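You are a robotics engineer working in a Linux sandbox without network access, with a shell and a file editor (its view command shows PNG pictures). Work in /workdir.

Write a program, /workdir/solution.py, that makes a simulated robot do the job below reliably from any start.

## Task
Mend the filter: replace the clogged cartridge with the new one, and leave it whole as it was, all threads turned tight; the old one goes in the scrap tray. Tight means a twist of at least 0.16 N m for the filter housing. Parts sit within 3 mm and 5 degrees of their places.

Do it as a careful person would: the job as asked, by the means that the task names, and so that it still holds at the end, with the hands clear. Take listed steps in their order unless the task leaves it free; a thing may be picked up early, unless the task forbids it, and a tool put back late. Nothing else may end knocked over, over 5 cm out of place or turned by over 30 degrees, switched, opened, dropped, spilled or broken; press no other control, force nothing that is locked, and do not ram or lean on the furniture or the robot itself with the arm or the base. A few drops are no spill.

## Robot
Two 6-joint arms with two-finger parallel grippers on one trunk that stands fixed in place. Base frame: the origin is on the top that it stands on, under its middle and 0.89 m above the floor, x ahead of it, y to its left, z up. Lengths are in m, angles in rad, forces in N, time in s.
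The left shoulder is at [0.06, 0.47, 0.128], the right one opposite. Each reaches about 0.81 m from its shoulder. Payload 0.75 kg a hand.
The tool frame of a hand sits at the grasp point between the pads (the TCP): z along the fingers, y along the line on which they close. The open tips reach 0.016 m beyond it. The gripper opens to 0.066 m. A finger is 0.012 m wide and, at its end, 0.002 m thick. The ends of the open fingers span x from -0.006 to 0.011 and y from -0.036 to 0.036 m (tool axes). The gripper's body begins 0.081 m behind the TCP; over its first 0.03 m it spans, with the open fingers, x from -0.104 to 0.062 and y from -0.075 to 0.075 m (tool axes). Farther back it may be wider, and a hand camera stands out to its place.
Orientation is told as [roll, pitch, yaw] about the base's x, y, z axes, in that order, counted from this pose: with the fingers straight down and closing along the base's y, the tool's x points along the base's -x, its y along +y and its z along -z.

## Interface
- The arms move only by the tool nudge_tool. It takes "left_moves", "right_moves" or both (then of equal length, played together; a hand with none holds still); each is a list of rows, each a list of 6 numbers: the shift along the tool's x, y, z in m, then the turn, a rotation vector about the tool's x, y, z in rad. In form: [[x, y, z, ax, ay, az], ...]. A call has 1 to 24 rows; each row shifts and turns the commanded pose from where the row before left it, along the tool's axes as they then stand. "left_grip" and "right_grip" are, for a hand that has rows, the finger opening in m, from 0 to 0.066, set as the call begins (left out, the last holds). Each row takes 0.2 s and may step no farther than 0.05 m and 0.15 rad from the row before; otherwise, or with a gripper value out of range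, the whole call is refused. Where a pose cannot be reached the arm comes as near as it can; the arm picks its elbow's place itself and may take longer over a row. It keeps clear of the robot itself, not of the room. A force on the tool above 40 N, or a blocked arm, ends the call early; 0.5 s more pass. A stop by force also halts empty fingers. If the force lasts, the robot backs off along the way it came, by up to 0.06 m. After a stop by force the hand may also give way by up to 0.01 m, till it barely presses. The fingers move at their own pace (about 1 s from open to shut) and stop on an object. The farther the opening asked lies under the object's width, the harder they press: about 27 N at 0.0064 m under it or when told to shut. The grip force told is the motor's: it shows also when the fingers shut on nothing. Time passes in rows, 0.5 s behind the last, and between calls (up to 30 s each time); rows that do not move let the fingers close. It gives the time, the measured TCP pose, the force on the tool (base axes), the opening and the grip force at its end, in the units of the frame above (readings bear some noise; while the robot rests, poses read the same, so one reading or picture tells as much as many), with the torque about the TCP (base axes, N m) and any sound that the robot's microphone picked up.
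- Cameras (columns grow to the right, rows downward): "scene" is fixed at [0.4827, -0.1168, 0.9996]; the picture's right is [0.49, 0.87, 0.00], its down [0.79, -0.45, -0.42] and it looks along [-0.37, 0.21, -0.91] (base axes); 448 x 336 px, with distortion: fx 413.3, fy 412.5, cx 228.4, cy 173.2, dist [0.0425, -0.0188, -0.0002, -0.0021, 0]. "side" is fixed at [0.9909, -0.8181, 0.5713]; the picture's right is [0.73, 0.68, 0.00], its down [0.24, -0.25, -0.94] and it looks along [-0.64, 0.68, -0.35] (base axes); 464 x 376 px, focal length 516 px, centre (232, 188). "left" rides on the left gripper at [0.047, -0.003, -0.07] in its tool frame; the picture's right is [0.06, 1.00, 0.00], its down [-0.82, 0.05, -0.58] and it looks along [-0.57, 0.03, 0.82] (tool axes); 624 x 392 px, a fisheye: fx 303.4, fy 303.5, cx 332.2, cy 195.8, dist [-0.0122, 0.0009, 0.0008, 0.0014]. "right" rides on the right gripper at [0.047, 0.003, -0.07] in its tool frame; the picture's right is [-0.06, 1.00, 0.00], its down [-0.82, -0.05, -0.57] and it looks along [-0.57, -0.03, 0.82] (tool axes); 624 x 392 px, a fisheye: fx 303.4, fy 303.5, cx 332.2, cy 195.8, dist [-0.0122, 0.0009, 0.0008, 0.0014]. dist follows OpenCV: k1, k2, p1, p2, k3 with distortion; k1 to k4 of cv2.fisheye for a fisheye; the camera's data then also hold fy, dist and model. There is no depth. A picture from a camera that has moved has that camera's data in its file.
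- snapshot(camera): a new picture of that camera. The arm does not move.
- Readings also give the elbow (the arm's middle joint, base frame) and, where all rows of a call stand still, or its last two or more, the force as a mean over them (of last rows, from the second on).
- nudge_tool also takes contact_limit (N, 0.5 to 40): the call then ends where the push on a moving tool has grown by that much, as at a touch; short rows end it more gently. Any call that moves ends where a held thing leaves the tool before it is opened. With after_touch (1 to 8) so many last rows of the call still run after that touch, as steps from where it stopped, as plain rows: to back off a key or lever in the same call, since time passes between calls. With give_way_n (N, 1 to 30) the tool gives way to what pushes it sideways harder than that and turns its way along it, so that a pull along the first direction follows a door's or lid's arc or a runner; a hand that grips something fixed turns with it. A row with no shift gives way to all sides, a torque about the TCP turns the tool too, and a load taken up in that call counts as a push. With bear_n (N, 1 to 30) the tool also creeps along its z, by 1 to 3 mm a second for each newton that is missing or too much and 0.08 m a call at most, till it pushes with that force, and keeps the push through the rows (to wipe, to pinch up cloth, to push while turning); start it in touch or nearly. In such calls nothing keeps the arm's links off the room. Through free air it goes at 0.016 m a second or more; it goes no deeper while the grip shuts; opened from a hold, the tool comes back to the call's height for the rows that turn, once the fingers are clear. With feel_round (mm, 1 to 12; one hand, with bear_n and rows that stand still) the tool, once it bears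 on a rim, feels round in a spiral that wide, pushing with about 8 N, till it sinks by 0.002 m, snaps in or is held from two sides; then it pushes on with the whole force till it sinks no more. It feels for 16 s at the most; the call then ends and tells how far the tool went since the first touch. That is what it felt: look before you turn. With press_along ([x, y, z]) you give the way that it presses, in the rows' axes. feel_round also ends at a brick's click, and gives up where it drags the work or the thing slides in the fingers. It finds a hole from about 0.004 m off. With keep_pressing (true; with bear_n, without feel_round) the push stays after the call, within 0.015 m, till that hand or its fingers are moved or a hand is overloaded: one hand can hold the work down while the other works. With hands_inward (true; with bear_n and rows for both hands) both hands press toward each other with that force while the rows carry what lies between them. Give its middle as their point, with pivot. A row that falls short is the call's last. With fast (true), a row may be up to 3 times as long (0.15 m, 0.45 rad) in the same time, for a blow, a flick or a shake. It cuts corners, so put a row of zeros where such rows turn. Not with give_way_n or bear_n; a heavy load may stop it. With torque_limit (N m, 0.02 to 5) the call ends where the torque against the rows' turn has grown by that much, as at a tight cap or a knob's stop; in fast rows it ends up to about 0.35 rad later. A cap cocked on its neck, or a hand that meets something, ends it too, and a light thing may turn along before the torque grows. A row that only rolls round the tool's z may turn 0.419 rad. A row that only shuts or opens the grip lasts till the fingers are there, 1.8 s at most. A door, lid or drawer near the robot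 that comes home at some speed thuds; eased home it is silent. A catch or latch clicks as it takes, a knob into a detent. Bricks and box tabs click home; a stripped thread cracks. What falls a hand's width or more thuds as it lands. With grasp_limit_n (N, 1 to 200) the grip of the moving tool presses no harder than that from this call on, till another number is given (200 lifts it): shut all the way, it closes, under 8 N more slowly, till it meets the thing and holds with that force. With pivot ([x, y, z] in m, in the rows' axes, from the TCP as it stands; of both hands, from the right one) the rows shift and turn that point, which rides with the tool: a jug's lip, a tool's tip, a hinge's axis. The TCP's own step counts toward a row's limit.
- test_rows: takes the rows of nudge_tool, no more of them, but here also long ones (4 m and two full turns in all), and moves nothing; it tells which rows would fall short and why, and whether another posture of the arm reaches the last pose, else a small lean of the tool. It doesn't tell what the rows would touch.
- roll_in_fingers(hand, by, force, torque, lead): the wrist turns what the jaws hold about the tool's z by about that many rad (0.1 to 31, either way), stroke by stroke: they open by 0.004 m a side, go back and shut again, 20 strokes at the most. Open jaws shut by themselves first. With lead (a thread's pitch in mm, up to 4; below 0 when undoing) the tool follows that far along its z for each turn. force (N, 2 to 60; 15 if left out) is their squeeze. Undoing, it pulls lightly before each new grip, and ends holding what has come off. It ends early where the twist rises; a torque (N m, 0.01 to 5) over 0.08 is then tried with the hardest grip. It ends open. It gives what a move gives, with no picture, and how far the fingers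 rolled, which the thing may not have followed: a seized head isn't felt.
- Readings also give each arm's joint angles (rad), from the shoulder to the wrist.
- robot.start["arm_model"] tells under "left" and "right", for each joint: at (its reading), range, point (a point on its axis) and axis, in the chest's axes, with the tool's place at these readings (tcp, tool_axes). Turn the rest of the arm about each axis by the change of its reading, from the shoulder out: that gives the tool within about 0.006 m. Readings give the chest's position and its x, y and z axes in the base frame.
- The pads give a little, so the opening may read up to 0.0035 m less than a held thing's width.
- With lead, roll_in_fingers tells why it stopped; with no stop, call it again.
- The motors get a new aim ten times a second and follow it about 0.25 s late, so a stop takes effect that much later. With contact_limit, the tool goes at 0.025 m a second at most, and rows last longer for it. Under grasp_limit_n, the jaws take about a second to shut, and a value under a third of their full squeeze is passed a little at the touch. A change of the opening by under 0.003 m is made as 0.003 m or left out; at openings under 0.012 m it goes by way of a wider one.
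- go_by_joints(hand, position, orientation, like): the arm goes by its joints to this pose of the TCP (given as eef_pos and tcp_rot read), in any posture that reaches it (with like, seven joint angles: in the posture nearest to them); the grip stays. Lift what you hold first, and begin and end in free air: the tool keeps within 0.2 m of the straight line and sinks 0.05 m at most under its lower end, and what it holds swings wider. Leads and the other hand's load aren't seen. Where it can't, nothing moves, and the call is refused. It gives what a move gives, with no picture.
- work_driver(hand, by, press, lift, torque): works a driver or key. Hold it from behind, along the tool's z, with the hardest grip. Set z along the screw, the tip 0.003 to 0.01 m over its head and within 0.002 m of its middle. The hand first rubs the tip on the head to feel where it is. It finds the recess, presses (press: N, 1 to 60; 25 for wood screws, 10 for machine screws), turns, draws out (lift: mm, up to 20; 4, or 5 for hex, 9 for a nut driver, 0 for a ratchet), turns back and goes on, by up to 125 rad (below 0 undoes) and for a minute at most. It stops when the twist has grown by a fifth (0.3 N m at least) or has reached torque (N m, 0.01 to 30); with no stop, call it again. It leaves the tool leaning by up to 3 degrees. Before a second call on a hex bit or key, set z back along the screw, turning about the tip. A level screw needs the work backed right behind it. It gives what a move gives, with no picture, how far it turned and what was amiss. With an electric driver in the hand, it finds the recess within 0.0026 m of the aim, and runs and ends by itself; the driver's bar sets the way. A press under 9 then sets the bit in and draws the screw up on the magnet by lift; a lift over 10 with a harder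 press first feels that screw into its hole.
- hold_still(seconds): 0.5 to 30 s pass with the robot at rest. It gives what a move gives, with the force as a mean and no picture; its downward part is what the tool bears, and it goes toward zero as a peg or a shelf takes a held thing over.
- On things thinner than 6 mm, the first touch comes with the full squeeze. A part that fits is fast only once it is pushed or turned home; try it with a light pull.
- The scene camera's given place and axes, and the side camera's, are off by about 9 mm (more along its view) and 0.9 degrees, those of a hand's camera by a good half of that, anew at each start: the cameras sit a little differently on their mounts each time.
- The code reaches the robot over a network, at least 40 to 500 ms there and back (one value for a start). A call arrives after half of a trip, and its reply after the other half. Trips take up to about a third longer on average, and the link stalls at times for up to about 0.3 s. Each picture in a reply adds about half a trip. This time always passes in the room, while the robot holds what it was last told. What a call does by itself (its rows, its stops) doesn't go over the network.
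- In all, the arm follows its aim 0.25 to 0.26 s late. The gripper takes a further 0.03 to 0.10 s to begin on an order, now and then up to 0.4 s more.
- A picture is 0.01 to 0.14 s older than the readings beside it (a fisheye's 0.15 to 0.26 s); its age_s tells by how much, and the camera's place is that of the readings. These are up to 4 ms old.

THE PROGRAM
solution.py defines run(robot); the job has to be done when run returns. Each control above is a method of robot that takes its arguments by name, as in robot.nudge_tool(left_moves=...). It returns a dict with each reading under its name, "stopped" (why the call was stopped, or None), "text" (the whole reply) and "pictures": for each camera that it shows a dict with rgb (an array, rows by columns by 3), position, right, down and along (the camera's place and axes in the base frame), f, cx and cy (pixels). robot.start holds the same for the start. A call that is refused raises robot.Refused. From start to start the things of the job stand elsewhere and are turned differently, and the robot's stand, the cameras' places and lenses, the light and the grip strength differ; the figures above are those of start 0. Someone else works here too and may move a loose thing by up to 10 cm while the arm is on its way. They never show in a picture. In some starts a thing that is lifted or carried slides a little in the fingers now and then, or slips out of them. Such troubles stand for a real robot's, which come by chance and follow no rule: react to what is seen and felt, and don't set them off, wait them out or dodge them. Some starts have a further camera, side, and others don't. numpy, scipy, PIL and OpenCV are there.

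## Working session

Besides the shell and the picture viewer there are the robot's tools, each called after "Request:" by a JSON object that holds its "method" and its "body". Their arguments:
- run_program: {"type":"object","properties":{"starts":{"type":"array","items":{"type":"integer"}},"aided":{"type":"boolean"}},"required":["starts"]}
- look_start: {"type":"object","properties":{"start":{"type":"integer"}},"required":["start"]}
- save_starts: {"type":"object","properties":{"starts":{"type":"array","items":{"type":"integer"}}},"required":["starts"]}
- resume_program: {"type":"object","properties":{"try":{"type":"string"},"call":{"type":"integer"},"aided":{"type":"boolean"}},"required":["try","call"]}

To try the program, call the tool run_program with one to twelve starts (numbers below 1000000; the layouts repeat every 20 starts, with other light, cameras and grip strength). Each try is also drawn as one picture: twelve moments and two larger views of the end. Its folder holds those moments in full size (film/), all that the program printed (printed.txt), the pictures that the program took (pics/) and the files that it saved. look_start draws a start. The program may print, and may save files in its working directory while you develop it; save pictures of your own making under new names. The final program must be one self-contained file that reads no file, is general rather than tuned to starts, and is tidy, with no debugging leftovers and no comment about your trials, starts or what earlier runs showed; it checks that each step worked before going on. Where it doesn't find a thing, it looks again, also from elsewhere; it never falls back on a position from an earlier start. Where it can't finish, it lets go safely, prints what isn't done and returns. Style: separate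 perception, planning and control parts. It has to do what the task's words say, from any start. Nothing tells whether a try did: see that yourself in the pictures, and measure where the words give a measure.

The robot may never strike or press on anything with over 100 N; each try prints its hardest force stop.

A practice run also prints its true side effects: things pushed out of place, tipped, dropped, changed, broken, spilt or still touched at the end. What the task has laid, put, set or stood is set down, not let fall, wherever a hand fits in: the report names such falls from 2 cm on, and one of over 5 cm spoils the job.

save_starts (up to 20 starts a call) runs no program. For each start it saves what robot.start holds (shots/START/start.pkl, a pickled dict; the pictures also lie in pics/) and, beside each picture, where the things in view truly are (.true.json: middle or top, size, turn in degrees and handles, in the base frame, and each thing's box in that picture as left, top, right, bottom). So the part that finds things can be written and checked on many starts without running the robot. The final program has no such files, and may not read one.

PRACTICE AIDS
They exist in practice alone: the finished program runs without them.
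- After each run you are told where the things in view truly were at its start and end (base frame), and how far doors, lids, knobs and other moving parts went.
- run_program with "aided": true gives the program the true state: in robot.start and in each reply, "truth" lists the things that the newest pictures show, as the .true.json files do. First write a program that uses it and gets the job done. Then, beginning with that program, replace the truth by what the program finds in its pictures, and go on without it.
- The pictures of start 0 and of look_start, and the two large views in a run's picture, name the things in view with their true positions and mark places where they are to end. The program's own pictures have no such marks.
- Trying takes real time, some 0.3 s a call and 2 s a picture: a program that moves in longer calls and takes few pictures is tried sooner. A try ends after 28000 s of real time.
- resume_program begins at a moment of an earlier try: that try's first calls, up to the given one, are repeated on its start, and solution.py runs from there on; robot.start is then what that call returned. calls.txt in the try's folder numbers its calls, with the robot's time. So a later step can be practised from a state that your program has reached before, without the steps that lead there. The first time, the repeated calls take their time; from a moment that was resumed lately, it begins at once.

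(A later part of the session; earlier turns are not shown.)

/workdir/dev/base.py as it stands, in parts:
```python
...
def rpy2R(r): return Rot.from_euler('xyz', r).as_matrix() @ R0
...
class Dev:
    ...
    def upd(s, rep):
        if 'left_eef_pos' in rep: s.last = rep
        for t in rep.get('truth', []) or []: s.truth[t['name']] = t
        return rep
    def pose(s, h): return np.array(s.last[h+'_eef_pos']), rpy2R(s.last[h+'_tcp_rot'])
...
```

View /workdir/v/a.png

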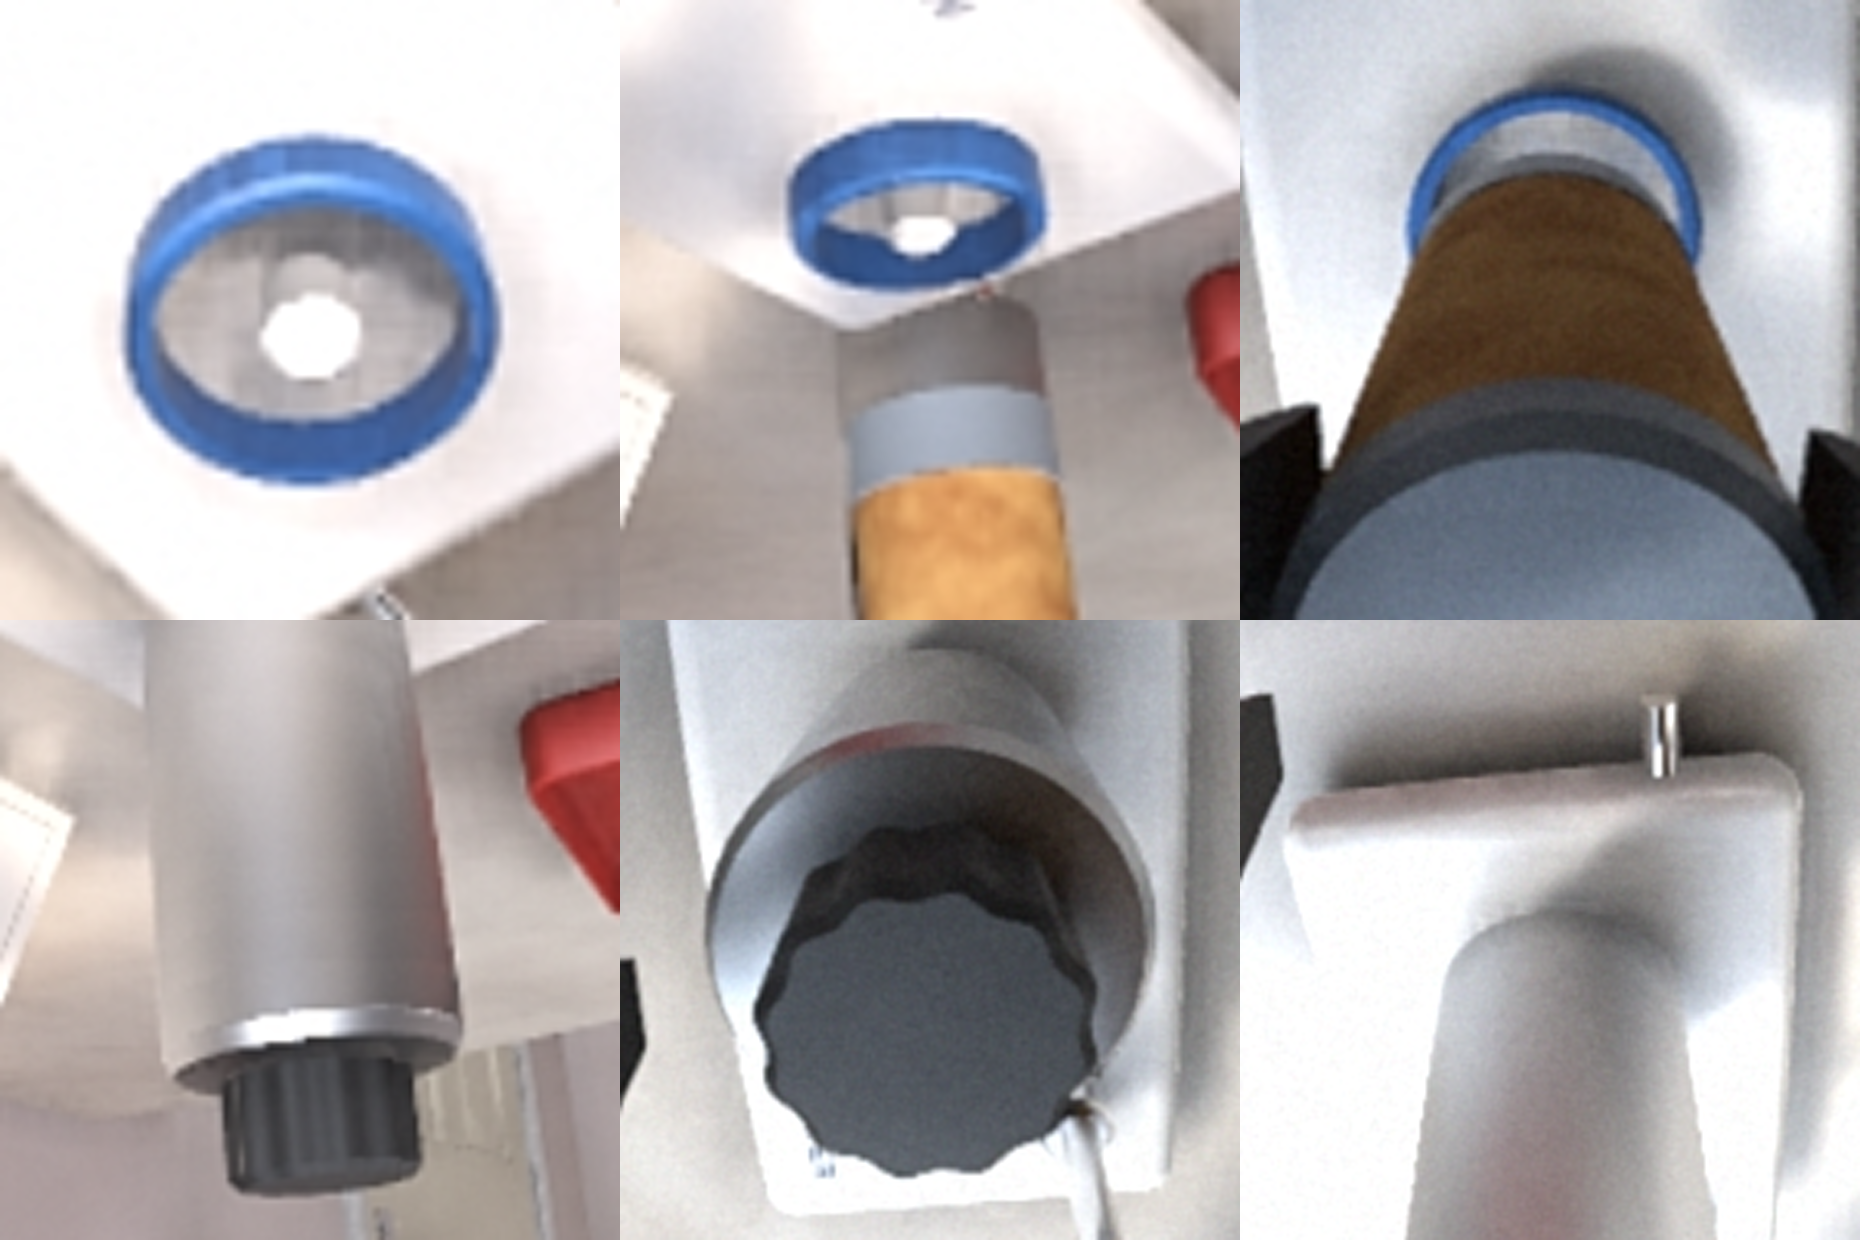

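```bash
cd /workdir; sed -n '116,125p' runs/008_start8/calls.txt; cat > dev/e3.py <<'EOF'
def run(robot):
    d = Dev(robot); h = 'left'
    R = d.cmd[h][1]
    def nd(v, n=1, **kw):
        rep = d.upd(robot.nudge_tool(**{h+'_moves': [[*map(float, R.T@np.array(v)/n), 0, 0, 0]]*n}, **kw)); return rep
    def T():
        d.upd(robot.snapshot(camera='scene')); t = d.truth['filter housing']; b = d.truth['water filter base']
        return np.array(t['centre'])-[.255, .022, .093], t['tilt'], b['centre']
    def P(tag):
        c, t, b = T(); print(tag, np.round(c*1000), 'tilt', t, b, 'read', d.pose(h)[0], d.last[h+'_ft_force'], d.last['stopped'] and d.last['stopped'][:40])
    for off in [(0, 0), (2, 0), (3, 0), (5, 0), (0, 2), (0, 4), (0, -3), (-4, -4)]:
        for i in range(3):
            c, t, b = T()
            e = np.array([off[0], off[1], 22])/1000-c
            if np.abs(e).max() < 0.0011: break
            nd(e); d.upd(robot.hold_still(seconds=8))
        P(f'--{off}')
        nd([0, 0, -0.02], 10, contact_limit=4); P('   touch')
        nd([0, 0, 0.0], 5, bear_n=6); P('   bear')
        nd([0, 0, 0.015], 2)
EOF
cat dev/base.py dev/e3.py > solution.py
```

```text
116 158.6 s snapshot
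117 159.1 s snapshot
118 160.7 s nudge_tool
119 161.1 s snapshot
120 161.6 s snapshot
121 163.1 s nudge_tool
122 163.5 s snapshot
123 164.0 s snapshot
124 166.2 s nudge_tool
125 166.6 s snapshot
```

Request:
{"method": "resume_program", "body": {"try": "008_start8", "call": 123, "aided": true}}

```text
start 8: the program ran to its end; ended at 471 s after 120 calls; force stops 0; side effects: wf housing is still touched; picture: runs/012_start8/film.png
truly, at the start (base frame, m): water filter base middle [0.262, -0.024, 0.098], turned -82.0 degrees; new cartridge middle [0.155, -0.275, 0.057], turned -120.0 degrees; filter housing middle [0.255, 0.022, 0.093], turned -82.0 degrees; scrap top [0.171, 0.239, 0.004], turned -92.0 degrees; water filter leaflet middle [0.492, -0.077, 0.133], turned -88.0 degrees; blue saucer tray middle [0.188, -0.294, 0.006], turned -120.0 degrees; scrap tray middle [0.171, 0.239, 0.015], turned -92.0 degrees
truly, at the end (base frame, m): water filter base middle [0.263, -0.022, 0.098], turned -81.0 degrees; new cartridge middle [0.155, -0.275, 0.057], turned -120.0 degrees; filter housing middle [0.249, 0.021, 0.113], turned 71.0 degrees; scrap top [0.171, 0.239, 0.004], turned -92.0 degrees; blue saucer tray middle [0.188, -0.294, 0.006], turned -120.0 degrees; water filter leaflet middle [0.492, -0.077, 0.133], turned -88.0 degrees; scrap tray middle [0.171, 0.239, 0.015], turned -92.0 degrees
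r [0. 0. 9.] tilt 0 [0.262, -0.024, 0.098] read [0.2545 0.0328 0.1717] [4.4, -8.3, 8.0] None
--(2, 0) [ 2.  0. 18.] tilt 1 [0.263, -0.022, 0.098] read [0.2549 0.034  0.1808] [2.0, -5.5, 0.8] None
   touch [ 2.  0. 15.] tilt 1 [0.263, -0.022, 0.098] read [0.2549 0.0337 0.1779] [3.6, -7.1, 0.3] stopped in row 3 (left hand): the force 
   bear [1. 2. 9.] tilt 0 [0.263, -0.022, 0.098] read [0.2548 0.0351 0.1722] [4.5, -7.1, 8.0] None
--(3, 0) [ 3.  0. 20.] tilt 1 [0.263, -0.022, 0.098] read [0.2564 0.0334 0.1831] [1.9, -7.0, -0.4] None
   touch [ 4. -1. 14.] tilt 1 [0.263, -0.022, 0.098] read [0.2569 0.0328 0.177 ] [2.9, -7.1, 0.6] stopped in row 5 (left hand): the force 
   bear [ 3. -1. 13.] tilt 1 [0.263, -0.022, 0.098] read [0.2567 0.0325 0.1764] [4.1, -10.5, 7.5] None
--(5, 0) [ 5.  1. 15.] tilt 1 [0.263, -0.022, 0.098] read [0.258  0.0344 0.1775] [1.9, -7.0, -0.5] None
   touch [ 6.  0. 14.] tilt 2 [0.263, -0.022, 0.098] read [0.2584 0.0335 0.1768] [4.0, -10.3, 6.8] stopped in row 3 (left hand): the force 
   bear [ 5.  0. 14.] tilt 2 [0.263, -0.022, 0.098] read [0.2582 0.0334 0.1768] [2.7, -8.6, 7.0] None
--(0, 2) [ 0.  1. 20.] tilt 2 [0.263, -0.022, 0.098] read [0.2517 0.0345 0.1834] [3.4, -6.2, -0.3] None
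   touch [ 0.  0. 18.] tilt 2 [0.263, -0.022, 0.098] read [0.2523 0.0336 0.1808] [4.2, -7.8, 1.9] stopped in row 3 (left hand): the force 
   bear [1. 2. 9.] tilt 0 [0.263, -0.022, 0.098] read [0.2547 0.0356 0.1724] [5.6, -8.1, 7.4] None
--(0, 4) [ 0.  3. 20.] tilt 1 [0.263, -0.022, 0.098] read [0.2531 0.0379 0.184 ] [3.1, -7.3, -0.6] None
   touch [1. 2. 9.] tilt 0 [0.264, -0.022, 0.098] read [0.2548 0.0377 0.1739] [3.0, -6.7, 1.8] stopped in row 8 (left hand): the force 
   bear [1. 2. 9.] tilt 0 [0.264, -0.022, 0.098] read [0.2548 0.0378 0.1738] [3.6, -7.8, 7.7] None
--(0, -3) [ 0. -4. 19.] tilt 1 [0.263, -0.022, 0.098] read [0.2537 0.036  0.1845] [2.5, -4.2, 0.1] None
   touch [ 0. -4. 14.] tilt 1 [0.263, -0.022, 0.098] read [0.2535 0.0362 0.1799] [2.0, -7.0, 0.8] stopped in row 3 (left hand): the force 
   bear [ 0. -4. 13.] tilt 1 [0.263, -0.022, 0.098] read [0.2533 0.0363 0.1789] [3.7, -11.0, 7.4] None
--(-4, -4) [-4. -4. 18.] tilt 1 [0.263, -0.022, 0.098] read [0.249  0.035  0.1838] [4.2, -5.7, 0.8] None
   touch [-4. -4. 13.] tilt 1 [0.263, -0.022, 0.098] read [0.249  0.0349 0.179 ] [0.6, -0.3, -0.3] stopped in row 5 (left hand): the force 
   bear [-5. -5. 13.] tilt 1 [0.263, -0.022, 0.098] read [0.2487 0.0334 0.1783] [1.2, -4.5, 7.4] None
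```

```bash
cd /workdir; cat runs/012_start8/printed.txt
```

```text
--(0, 0) [-1.  3. 20.] tilt 1 [0.262, -0.024, 0.098] read [0.2521 0.0354 0.1829] [0.1, -1.1, -3.3] None
   touch [ 1.  1. 20.] tilt 1 [0.262, -0.024, 0.098] read [0.2527 0.0338 0.1833] [2.5, -6.1, 1.2] stopped in row 3 (left hand): the force 
   bear [0. 0. 9.] tilt 0 [0.262, -0.024, 0.098] read [0.2545 0.0328 0.1717] [4.4, -8.3, 8.0] None
--(2, 0) [ 2.  0. 18.] tilt 1 [0.263, -0.022, 0.098] read [0.2549 0.034  0.1808] [2.0, -5.5, 0.8] None
   touch [ 2.  0. 15.] tilt 1 [0.263, -0.022, 0.098] read [0.2549 0.0337 0.1779] [3.6, -7.1, 0.3] stopped in row 3 (left hand): the force 
   bear [1. 2. 9.] tilt 0 [0.263, -0.022, 0.098] read [0.2548 0.0351 0.1722] [4.5, -7.1, 8.0] None
--(3, 0) [ 3.  0. 20.] tilt 1 [0.263, -0.022, 0.098] read [0.2564 0.0334 0.1831] [1.9, -7.0, -0.4] None
   touch [ 4. -1. 14.] tilt 1 [0.263, -0.022, 0.098] read [0.2569 0.0328 0.177 ] [2.9, -7.1, 0.6] stopped in row 5 (left hand): the force 
   bear [ 3. -1. 13.] tilt 1 [0.263, -0.022, 0.098] read [0.2567 0.0325 0.1764] [4.1, -10.5, 7.5] None
--(5, 0) [ 5.  1. 15.] tilt 1 [0.263, -0.022, 0.098] read [0.258  0.0344 0.1775] [1.9, -7.0, -0.5] None
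   touch [ 6.  0. 14.] tilt 2 [0.263, -0.022, 0.098] read [0.2584 0.0335 0.1768] [4.0, -10.3, 6.8] stopped in row 3 (left hand): the force 
   bear [ 5.  0. 14.] tilt 2 [0.263, -0.022, 0.098] read [0.2582 0.0334 0.1768] [2.7, -8.6, 7.0] None
--(0, 2) [ 0.  1. 20.] tilt 2 [0.263, -0.022, 0.098] read [0.2517 0.0345 0.1834] [3.4, -6.2, -0.3] None
   touch [ 0.  0. 18.] tilt 2 [0.263, -0.022, 0.098] read [0.2523 0.0336 0.1808] [4.2, -7.8, 1.9] stopped in row 3 (left hand): the force 
   bear [1. 2. 9.] tilt 0 [0.263, -0.022, 0.098] read [0.2547 0.0356 0.1724] [5.6, -8.1, 7.4] None
--(0, 4) [ 0.  3. 20.] tilt 1 [0.263, -0.022, 0.098] read [0.2531 0.0379 0.184 ] [3.1, -7.3, -0.6] None
   touch [1. 2. 9.] tilt 0 [0.264, -0.022, 0.098] read [0.2548 0.0377 0.1739] [3.0, -6.7, 1.8] stopped in row 8 (left hand): the force 
   bear [1. 2. 9.] tilt 0 [0.264, -0.022, 0.098] read [0.2548 0.0378 0.1738] [3.6, -7.8, 7.7] None
--(0, -3) [ 0. -4. 19.] tilt 1 [0.263, -0.022, 0.098] read [0.2537 0.036  0.1845] [2.5, -4.2, 0.1] None
   touch [ 0. -4. 14.] tilt 1 [0.263, -0.022, 0.098] read [0.2535 0.0362 0.1799] [2.0, -7.0, 0.8] stopped in row 3 (left hand): the force 
   bear [ 0. -4. 13.] tilt 1 [0.263, -0.022, 0.098] read [0.2533 0.0363 0.1789] [3.7, -11.0, 7.4] None
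--(-4, -4) [-4. -4. 18.] tilt 1 [0.263, -0.022, 0.098] read [0.249  0.035  0.1838] [4.2, -5.7, 0.8] None
   touch [-4. -4. 13.] tilt 1 [0.263, -0.022, 0.098] read [0.249  0.0349 0.179 ] [0.6, -0.3, -0.3] stopped in row 5 (left hand): the force 
   bear [-5. -5. 13.] tilt 1 [0.263, -0.022, 0.098] read [0.2487 0.0334 0.1783] [1.2, -4.5, 7.4] None
```

```bash
cd /workdir; cat > dev/ana1.py <<'EOF'
import sys; sys.path.insert(0,'dev')
from base import *
M, log = pickle.load(open('runs/011_start8/ctl.pkl','rb'))
IDX=[0,1,3,4,5,6]
def fk(m,q):
    R=np.eye(3); t=np.zeros(3); ax=[]; pt=[]
    for i in IDX:
        a=R@np.array(m['axis'][i]); a/=np.linalg.norm(a); p=R@np.array(m['point'][i])+t
        ax.append(a); pt.append(p)
        Q=Rot.from_rotvec(a*(q[i]-m['at'][i])).as_matrix()
        R=Q@R; t=Q@(t-p)+p
    P=R@m['tcp']+t
    J=np.array([np.r_[np.cross(a,P-p),a] for a,p in zip(ax,pt)]).T
    return P+[0,0,.128],R@np.array(m['tool_axes']).T,J
prev=None
for v,cmd,r in log:
    s=f'{str(v):12s}'
    for h in('left','right'):
        q=r[h+'_joint angles']; P,R,J=fk(M[h],q)
        p=np.array(r[h+'_eef_pos']); Q=rpy2R(r[h+'_tcp_rot'])
        e=np.r_[cmd[h][0]-p,Rot.from_matrix(cmd[h][1]@Q.T).as_rotvec()]
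        s+=' | '+' '.join(f'{x:5.1f}' for x in np.linalg.solve(J,e)*1000)
    print(s)
print(P-p, J)
EOF
python3 dev/ana1.py
```

```text
[2, 0, 0]    |  -5.3  -1.1  -6.7   5.4   4.6  -7.6 | -11.8  -1.1  -5.1   3.2   2.4  -9.4
[2, 0, 0]    |  -8.8   2.2 -10.7   4.8   6.0  -8.3 | -11.2   1.6  -8.0   3.3   2.5  -8.8
[2, 0, 0]    | -10.2   4.8 -13.4   4.6   3.3  -9.6 |  -7.3   4.4 -10.6   3.3   2.4  -4.9
[2, 0, 0]    |  -8.5   8.4 -14.3   4.8   3.5  -7.9 |  -8.4   7.3 -14.0   3.3   2.9  -6.0
[2, 0, 0]    | -10.3  10.7 -14.3   4.3   3.3  -7.7 |  -8.9  10.3 -17.1   4.2   5.2  -6.4
[2, 0, 0]    |  -9.0  10.1  -9.3   4.3   0.3  -8.5 |  -8.5  12.0 -19.2   4.2   5.6  -6.0
[2, 0, 0]    | -10.8   8.6 -10.9   4.2   0.7 -10.3 |  -7.3   9.7 -13.9   3.6   4.7  -4.8
[-2, 0, 0]   |  -6.4   6.2  -7.7   5.7   1.2  -5.6 |  -2.0   6.3  -9.9   3.6   4.1   0.5
[-2, 0, 0]   |  -1.4   2.9  -3.5   5.7   0.3  -0.6 |   3.6   4.4  -7.2   3.0   5.6   4.0
[-2, 0, 0]   |   0.1   0.3  -0.7   5.7   0.1  -1.1 |   1.1   1.3  -3.9   3.0   5.3   1.5
[-2, 0, 0]   |  -2.2  -2.6   3.1   5.7  -0.8  -3.5 |   0.8  -1.9   0.2   3.0   4.3   1.2
[-2, 0, 0]   |  -4.6  -3.7   2.0   5.7   1.3  -5.8 |   1.7  -5.0   0.8   3.5   3.2   2.2
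[-2, 0, 0]   |  -0.4  -7.0   1.2   4.1   2.7  -2.9 |   2.3  -6.7   2.2   3.5   3.6   2.8
[-2, 0, 0]   |   1.7  -5.7   2.7   5.7   2.6   0.5 |   3.3  -8.8   3.0   3.3   2.0   3.7
[0, 2, 0]    |  -1.1  -3.4  -0.3   4.8   1.3  -2.5 |   0.2  -7.5   4.5   3.5   2.1   0.7
[0, 2, 0]    |  -2.8  -5.7   4.0   4.8  -0.8  -4.2 |  -1.5  -8.0   1.3   3.3   2.9  -1.1
[0, 2, 0]    |  -5.9  -4.9   1.0   6.1  -0.1  -6.1 |  -4.4  -9.1   2.5   3.3   2.8  -4.0
[0, 2, 0]    |  -7.3  -6.5   3.2   4.8   0.8  -8.8 |  -6.4  -5.9  -0.6   3.3   2.7  -4.0
[0, 2, 0]    |  -9.7  -5.7   2.5   4.8   0.7 -11.1 |  -8.5  -6.4   0.7   3.3   2.0  -6.1
[0, 2, 0]    | -11.6  -6.6   3.5   4.8   0.6 -11.0 |  -8.1  -9.2   3.9   3.3   1.6  -5.7
[0, 2, 0]    | -10.5  -3.9   1.1   5.7   2.4  -9.8 |  -5.9  -9.8   2.7   3.3   3.3  -3.5
[0, -2, 0]   |  -7.9   2.5  -6.6   5.7   3.6  -7.3 |  -3.3  -3.3  -5.0   3.3   4.5  -1.0
[0, -2, 0]   |  -5.4   9.0 -13.9   5.7   4.5  -4.7 |  -0.7   3.1  -9.6   3.3   2.8   1.7
[0, -2, 0]   |  -2.9  13.6 -19.2   5.7   5.2  -2.3 |  -0.3   9.0 -14.3   4.2   3.6   0.2
[0, -2, 0]   |  -1.0  15.1 -20.3   5.7   4.8  -0.3 |   2.5   8.4 -13.0   3.6   5.1   2.9
[0, -2, 0]   |   1.3  12.8 -16.7   5.7   3.5   0.0 |   1.7   8.1 -13.0   3.6   5.4   2.1
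[0, -2, 0]   |  -0.1  11.6 -17.8   6.3   5.0  -1.3 |   2.2   9.5 -13.7   3.6   4.7   2.7
[0, -2, 0]   |   1.6  10.1 -17.2   5.7   6.6  -0.7 |   2.6   9.6 -12.9   3.6   3.7   3.1
[0, 0, 2]    |   1.2   8.2 -11.6   4.3   3.1   0.8 |   2.1  10.3 -16.3   3.6   6.5   2.5
[0, 0, 2]    |   0.5   8.9 -14.5   5.8   6.6   0.3 |   1.9  10.7 -16.5   3.6   6.3   2.4
[0, 0, 2]    |   1.1   7.8 -10.1   4.3   2.1   0.7 |   1.1   8.4 -12.2   4.9   2.7   1.8
[0, 0, 2]    |   0.5   8.5 -14.0   4.8   3.0   0.2 |   1.4   7.2  -9.5   3.6   2.7   2.0
[0, 0, 2]    |   0.5   9.2 -13.8   4.3   4.3   0.2 |   0.3   8.3 -13.4   3.6   5.6   0.9
[0, 0, 2]    |   0.2   8.8 -12.1   5.8   4.3   0.2 |  -0.1   7.1 -12.1   5.0   3.9   0.7
[0, 0, 2]    |   0.0   9.5 -18.0   5.6   6.6  -0.1 |   0.2   8.0 -12.8   5.0   3.8   1.1
[0, 0, -2]   |   0.1   7.7  -8.4   5.2   2.4   0.0 |  -0.0   8.3  -6.0   3.8   1.0   0.7
[0, 0, -2]   |   0.5   6.8  -0.6   3.5   2.0  -0.9 |  -0.2   4.8   3.8   4.9  -0.4   1.6
[0, 0, -2]   |  -0.1   5.6  -0.9   4.8   2.0  -1.3 |   0.0   4.3   5.4   4.3   0.7   1.8
[0, 0, -2]   |  -0.5   4.7   0.2   4.8   1.9  -1.7 |  -0.7   3.0   5.6   4.9  -0.4   1.1
[0, 0, -2]   |  -1.5   3.8   0.5   6.9   1.5  -2.5 |  -0.1   3.3   1.8   4.9   3.1   1.6
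[0, 0, -2]   |  -1.6   2.5   1.1   6.2   3.1  -2.7 |   0.3   0.9   4.3   4.0   0.9   1.9
[0, 0, -2]   |  -1.3   2.3   2.0   6.2   2.4  -2.4 |  -0.2   0.3   1.7   5.3   2.6   0.5
[0, 0, 0]    |  -1.2   1.7   1.4   5.4   1.5  -2.5 |   0.5   0.0   0.6   3.8   2.6   1.0
[0, 0, 0]    |  -2.1   1.9   0.1   5.4   2.5  -3.4 |  -0.6   0.6  -0.8   3.8   3.4  -0.1
[0, 0, 0]    |  -3.0   1.4  -0.0   6.7   1.6  -2.1 |  -1.5   0.2  -0.9   5.1   2.5  -0.8
[0, 0, 0]    |  -3.2   2.0  -1.3   6.7   2.4  -2.3 |  -1.6   0.7  -1.8   5.1   2.9   1.1
[0, 0, 20]   |  -2.9  12.3 -19.9   6.6   9.3  -3.7 |  -1.1  11.6 -19.4   5.2   9.6   1.8
[0, 0, 0]    |  -2.7  11.7 -17.2   6.6   7.1  -3.4 |  -1.1   9.1 -15.1   5.0   5.0   1.8
[0, 0, 0]    |  -2.5  10.7 -15.0   6.0   6.7  -3.3 |  -1.7   9.5 -14.6   5.2   6.9   1.3
[0, 0, -20]  |  -2.8  -0.4  -5.6   6.3   4.8  -2.0 |  -1.5  -1.5   1.0   5.7   0.0  -0.7
[0, 0, 0]    |  -3.7  -0.1  -8.0   6.3   6.9  -2.9 |  -1.2  -1.2  -2.3   5.7   3.1   1.5
[0, 0, 0]    |  -4.0   0.9  -9.8   6.3   7.7  -3.3 |  -1.0  -1.9  -2.1   5.5   0.8   1.7
[0, 20, 0]   | -11.3  -7.1   0.8   6.3   5.1 -10.6 |  -9.9  -6.7   0.5   4.8   3.8  -9.4
[0, 0, 0]    | -10.2  -4.6  -3.2   4.8   5.4  -9.6 |  -9.8  -5.5  -2.2   4.8   5.3  -9.3
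[0, 0, 0]    | -10.5  -4.4  -3.8   6.1   4.3  -9.8 |  -9.2  -5.5  -2.3   4.8   5.3  -8.6
[0, -20, 0]  |   1.7  11.6 -13.8   5.0   2.6   0.3 |  -1.4  15.4 -28.9   4.9  12.5   1.1
[0, 0, 0]    |   1.2   9.7 -12.3   5.0   3.0  -0.1 |  -1.2  14.4 -27.2   4.3  12.4  -0.8
[0, 0, 0]    |   0.4   8.8 -10.3   5.8   2.5  -0.9 |  -0.7  14.7 -25.8   2.9  12.3   1.6
[20, 0, 0]   |  -5.8   6.1  -8.0   5.0   2.4  -9.2 |  -7.8  10.4 -18.5   5.0   7.2  -8.1
[0, 0, 0]    |  -5.8   5.1  -6.2   5.8   2.3  -7.1 |  -7.7  11.0 -18.6   5.1   9.5  -7.0
[0, 0, 0]    |  -5.0   4.3  -3.5   5.1   1.2  -6.2 |  -7.4  10.0 -16.3   5.1   8.3  -6.8
[-20, 0, 0]  |   3.3 -14.3   6.9   6.2   3.5   4.0 |   2.3  -7.3  -2.8   4.7   4.8   4.9
[0, 0, 0]    |   3.1 -13.0   5.0   6.2   4.1   3.8 |   2.0  -6.4  -4.2   4.6   5.4   4.6
[0, 0, 0]    |   2.8 -12.1   3.6   6.2   4.6   3.6 |   2.0  -5.6  -5.1   4.6   5.5   4.6
[-0.0004  0.0004 -0.0001] [[-0.3207  0.0557 -0.0654 -0.1813 -0.0804  0.0001]
 [ 0.1415  0.1267 -0.149   0.0797 -0.1828 -0.    ]
 [ 0.     -0.3505 -0.2967 -0.0006  0.001   0.    ]
 [ 0.     -0.9156 -0.9156  0.3991 -0.9154  0.0006]
 [ 0.      0.4021  0.4021  0.9086  0.4025 -0.0063]
 [ 1.      0.      0.      0.1235 -0.003  -1.    ]]
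```

```bash
mkdir -p /workdir/src; cd /workdir; cat > dev/ctl0.py <<'EOF'
import numpy as np, cv2, pickle, time
from scipy.spatial.transform import Rotation
np.set_printoptions(precision=4, suppress=True, linewidth=200)
UP = np.array([0.0, 0.0, 1.0])
FINGERS_DOWN = np.diag([-1.0, 1.0, -1.0])
JOINTS = [0, 1, 3, 4, 5, 6]
STILL = [0.0] * 6
def unit(v): return np.asarray(v, float) / np.linalg.norm(v)
def turn(v): return Rotation.from_rotvec(v).as_matrix()
def turn_vector(m): return Rotation.from_matrix(m).as_rotvec()
def tool_axes(yaw, lean=0.0): return turn(yaw * UP) @ turn([0, -lean, 0]) @ FINGERS_DOWN

class Arm:
    def __init__(self, robot, side):
        self.robot, self.side = robot, side
        self.model = robot.start["arm_model"][side]
        self.chest = np.array(robot.start["chest position"])
        self.read(robot.start)
        self.aim = self.pos, self.rot
        self.lag = np.c_[np.zeros(6), [0.006, 0.009, 0.009, 0.001, 0.002, 0.002]]
        self.lag_doubt = np.array([np.diag([0.004, 0.5 * d]) ** 2 for d in self.lag[:, 1]])
    def read(self, reply):
        key = self.side + "_"
        self.pos = np.array(reply[key + "eef_pos"])
        self.rot = Rotation.from_euler("xyz", reply[key + "tcp_rot"]).as_matrix() @ FINGERS_DOWN
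        self.joints = np.array(reply[key + "joint angles"])[JOINTS]
        self.gap = reply[key + "finger_gap"]
    def chain(self, joints):
        rot, shift, axes, points = np.eye(3), np.zeros(3), [], []
        for i, angle in zip(JOINTS, joints):
            axis, point = rot @ unit(self.model["axis"][i]), rot @ self.model["point"][i] + shift
            step = turn(axis * (angle - self.model["at"][i]))
            rot, shift = step @ rot, step @ (shift - point) + point
            axes.append(axis); points.append(point)
        tcp = rot @ self.model["tcp"] + shift
        jacobian = np.vstack([np.cross(axes, tcp - np.array(points)).T, np.transpose(axes)])
        return tcp + self.chest, rot @ np.transpose(self.model["tool_axes"]), jacobian
    def jacobian_at(self, pos, rot):
        joints = self.joints.copy()
        for _ in range(30):
            p, r, jacobian = self.chain(joints)
            step = np.linalg.solve(jacobian.T @ jacobian + 1e-5*np.eye(6), jacobian.T @ np.r_[pos - p, turn_vector(rot @ r.T)])
            joints += step / max(1, np.abs(step).max() / 0.3)
            if np.abs(step).max() < 0.002: break
        return jacobian
    def rows_to(self, pos, rot, pace):
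        jacobian = self.jacobian_at(pos, rot)
        way = np.r_[pos - self.pos, turn_vector(rot @ self.rot.T)]
        self.travel = np.linalg.lstsq(jacobian, way, rcond=1e-3)[0]
        self.joints_before = self.joints
        lead = jacobian @ (self.lag[:, 0] + self.lag[:, 1] * np.clip(self.travel / 0.002, -1, 1))
        count = int(max(1, np.ceil(np.linalg.norm(way[:3]) / pace), np.ceil(np.linalg.norm(way[3:]) / 0.11)))
        rows = []
        for share in np.arange(1, count + 1) / count:
            p = self.pos + way[:3] * share + lead[:3]
            r = turn(lead[3:]) @ turn(way[3:] * share) @ self.rot
            rows.append([*map(float, self.aim[1].T @ (p - self.aim[0])), *map(float, turn_vector(self.aim[1].T @ r))])
            self.aim = p, r
        return rows
    def learn(self):
        jacobian = self.chain(self.joints)[2]
        seen = np.linalg.lstsq(jacobian, np.r_[self.aim[0] - self.pos, turn_vector(self.aim[1] @ self.rot.T)], rcond=1e-3)[0]
        moved = self.joints - self.joints_before
        drift = 0.0005 + 0.006 * min(1.0, np.abs(moved).max())
        for j in range(6):
            self.lag_doubt[j, 0, 0] += drift ** 2
            if moved[j] * np.sign(self.travel[j]) < 0.002 and abs(self.travel[j]) < 0.002 or abs(seen[j]) > 0.05: continue
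            row = np.array([1.0, np.sign(self.travel[j])])
            gain = self.lag_doubt[j] @ row / (row @ self.lag_doubt[j] @ row + 0.002 ** 2)
            self.lag[j] += gain * (seen[j] - row @ self.lag[j])
            self.lag_doubt[j] -= np.outer(gain, row @ self.lag_doubt[j])

class Rec:
    def __init__(s, robot):
        s.robot = robot; s.arms = {h: Arm(robot, h) for h in ('left', 'right')}; s.log = []; s.truth = {}; s.upd(robot.start)
    def upd(s, rep):
        if 'left_eef_pos' in rep:
            s.last = rep
            for a in s.arms.values(): a.read(rep)
        for t in rep.get('truth', []) or []: s.truth[t['name']] = t
        return rep
    def move(s, goals, pace=0.035, grip=None, rest=1, **kw):
        rows = {h: s.arms[h].rows_to(np.array(p, float), r, pace) for h, (p, r) in goals.items()}
        n = max(map(len, rows.values())) + rest
        for i in range(0, n, 24):
            a = {h+'_moves': (r+[STILL]*n)[:n][i:i+24] for h, r in rows.items()}
            if grip is not None: a.update({h+'_grip': grip for h in rows})
            rep = s.upd(s.robot.nudge_tool(**a, **kw))
            if rep['stopped']: print('STOP', rep['stopped'])
        for h, (p, r) in goals.items():
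            a = s.arms[h]; a.learn()
            print(h, rep['t'], np.array(p), 'err', np.round((a.pos-p)*1000, 1), np.round(turn_vector(a.rot@r.T)*1000), 'lag', np.round(a.lag.T*1000).astype(int).tolist())
        return rep
    def snap(s, cam, tag=''):
        rep = s.upd(s.robot.snapshot(camera=cam))
        s.log.append(dict(tag=tag, cam=cam, pic=rep['pictures'][cam], read={k: v for k, v in s.last.items() if k != 'pictures'}, truth=dict(s.truth), keys=list(rep)))
        return rep['pictures'][cam]
    def save(s): pickle.dump(s.log, open('log.pkl', 'wb'))
EOF
cat > dev/e5.py <<'EOF'
def run(robot):
    d = Rec(robot); A = d.arms
    H = np.array(d.truth['filter housing']['centre'])*[1, 1, 0]
    C = np.array(d.truth['new cartridge']['centre'])*[1, 1, 0]
    sg = -np.sign(C[1]); S, N = ('left', 'right') if sg > 0 else ('right', 'left')
    R = tool_axes(0)
    d.move({h: (a.pos*[1, 1, 0]+[0, 0, 0.33], R) for h, a in A.items()}, rest=0)
    d.move({'left': ([0.3, 0.42, 0.33], R), 'right': ([0.3, -0.42, 0.33], R)})
    d.snap('scene', 'scene')
    d.move({S: (H+[0, 0.0, 0.31], R), N: (C+[0, 0, 0.28], R)}); d.snap(S, 'H high'); d.snap(N, 'C high')
    d.move({S: (H+[-0.04, 0.0, 0.23], R), N: (C+[-0.04, 0, 0.2], R)}); d.snap(S, 'H obl'); d.snap(N, 'C obl')
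    d.move({S: (H+[0, 0.0, 0.23], R), N: (C+[0, 0, 0.19], R)}); d.snap(S, 'H mid'); d.snap(N, 'C mid')
    d.move({S: (H+[0, 0.0, 0.195], R), N: (C+[0, 0, 0.15], R)}); d.snap(S, 'H low'); d.snap(N, 'C low')
    d.move({S: (H+[0.003, 0.002, 0.195], R), N: (C+[-0.002, 0.003, 0.15], R)})
    d.move({S: (H+[0, 0.0, 0.195], tool_axes(-sg*1.4)), N: (C+[0, 0, 0.15], R)}, grip=0.04, rest=2); d.snap(S, 'H low90'); d.snap(N, 'C low40')
    d.save()
EOF
cat dev/ctl0.py dev/e5.py > solution.py
```

```text
(no output)
```

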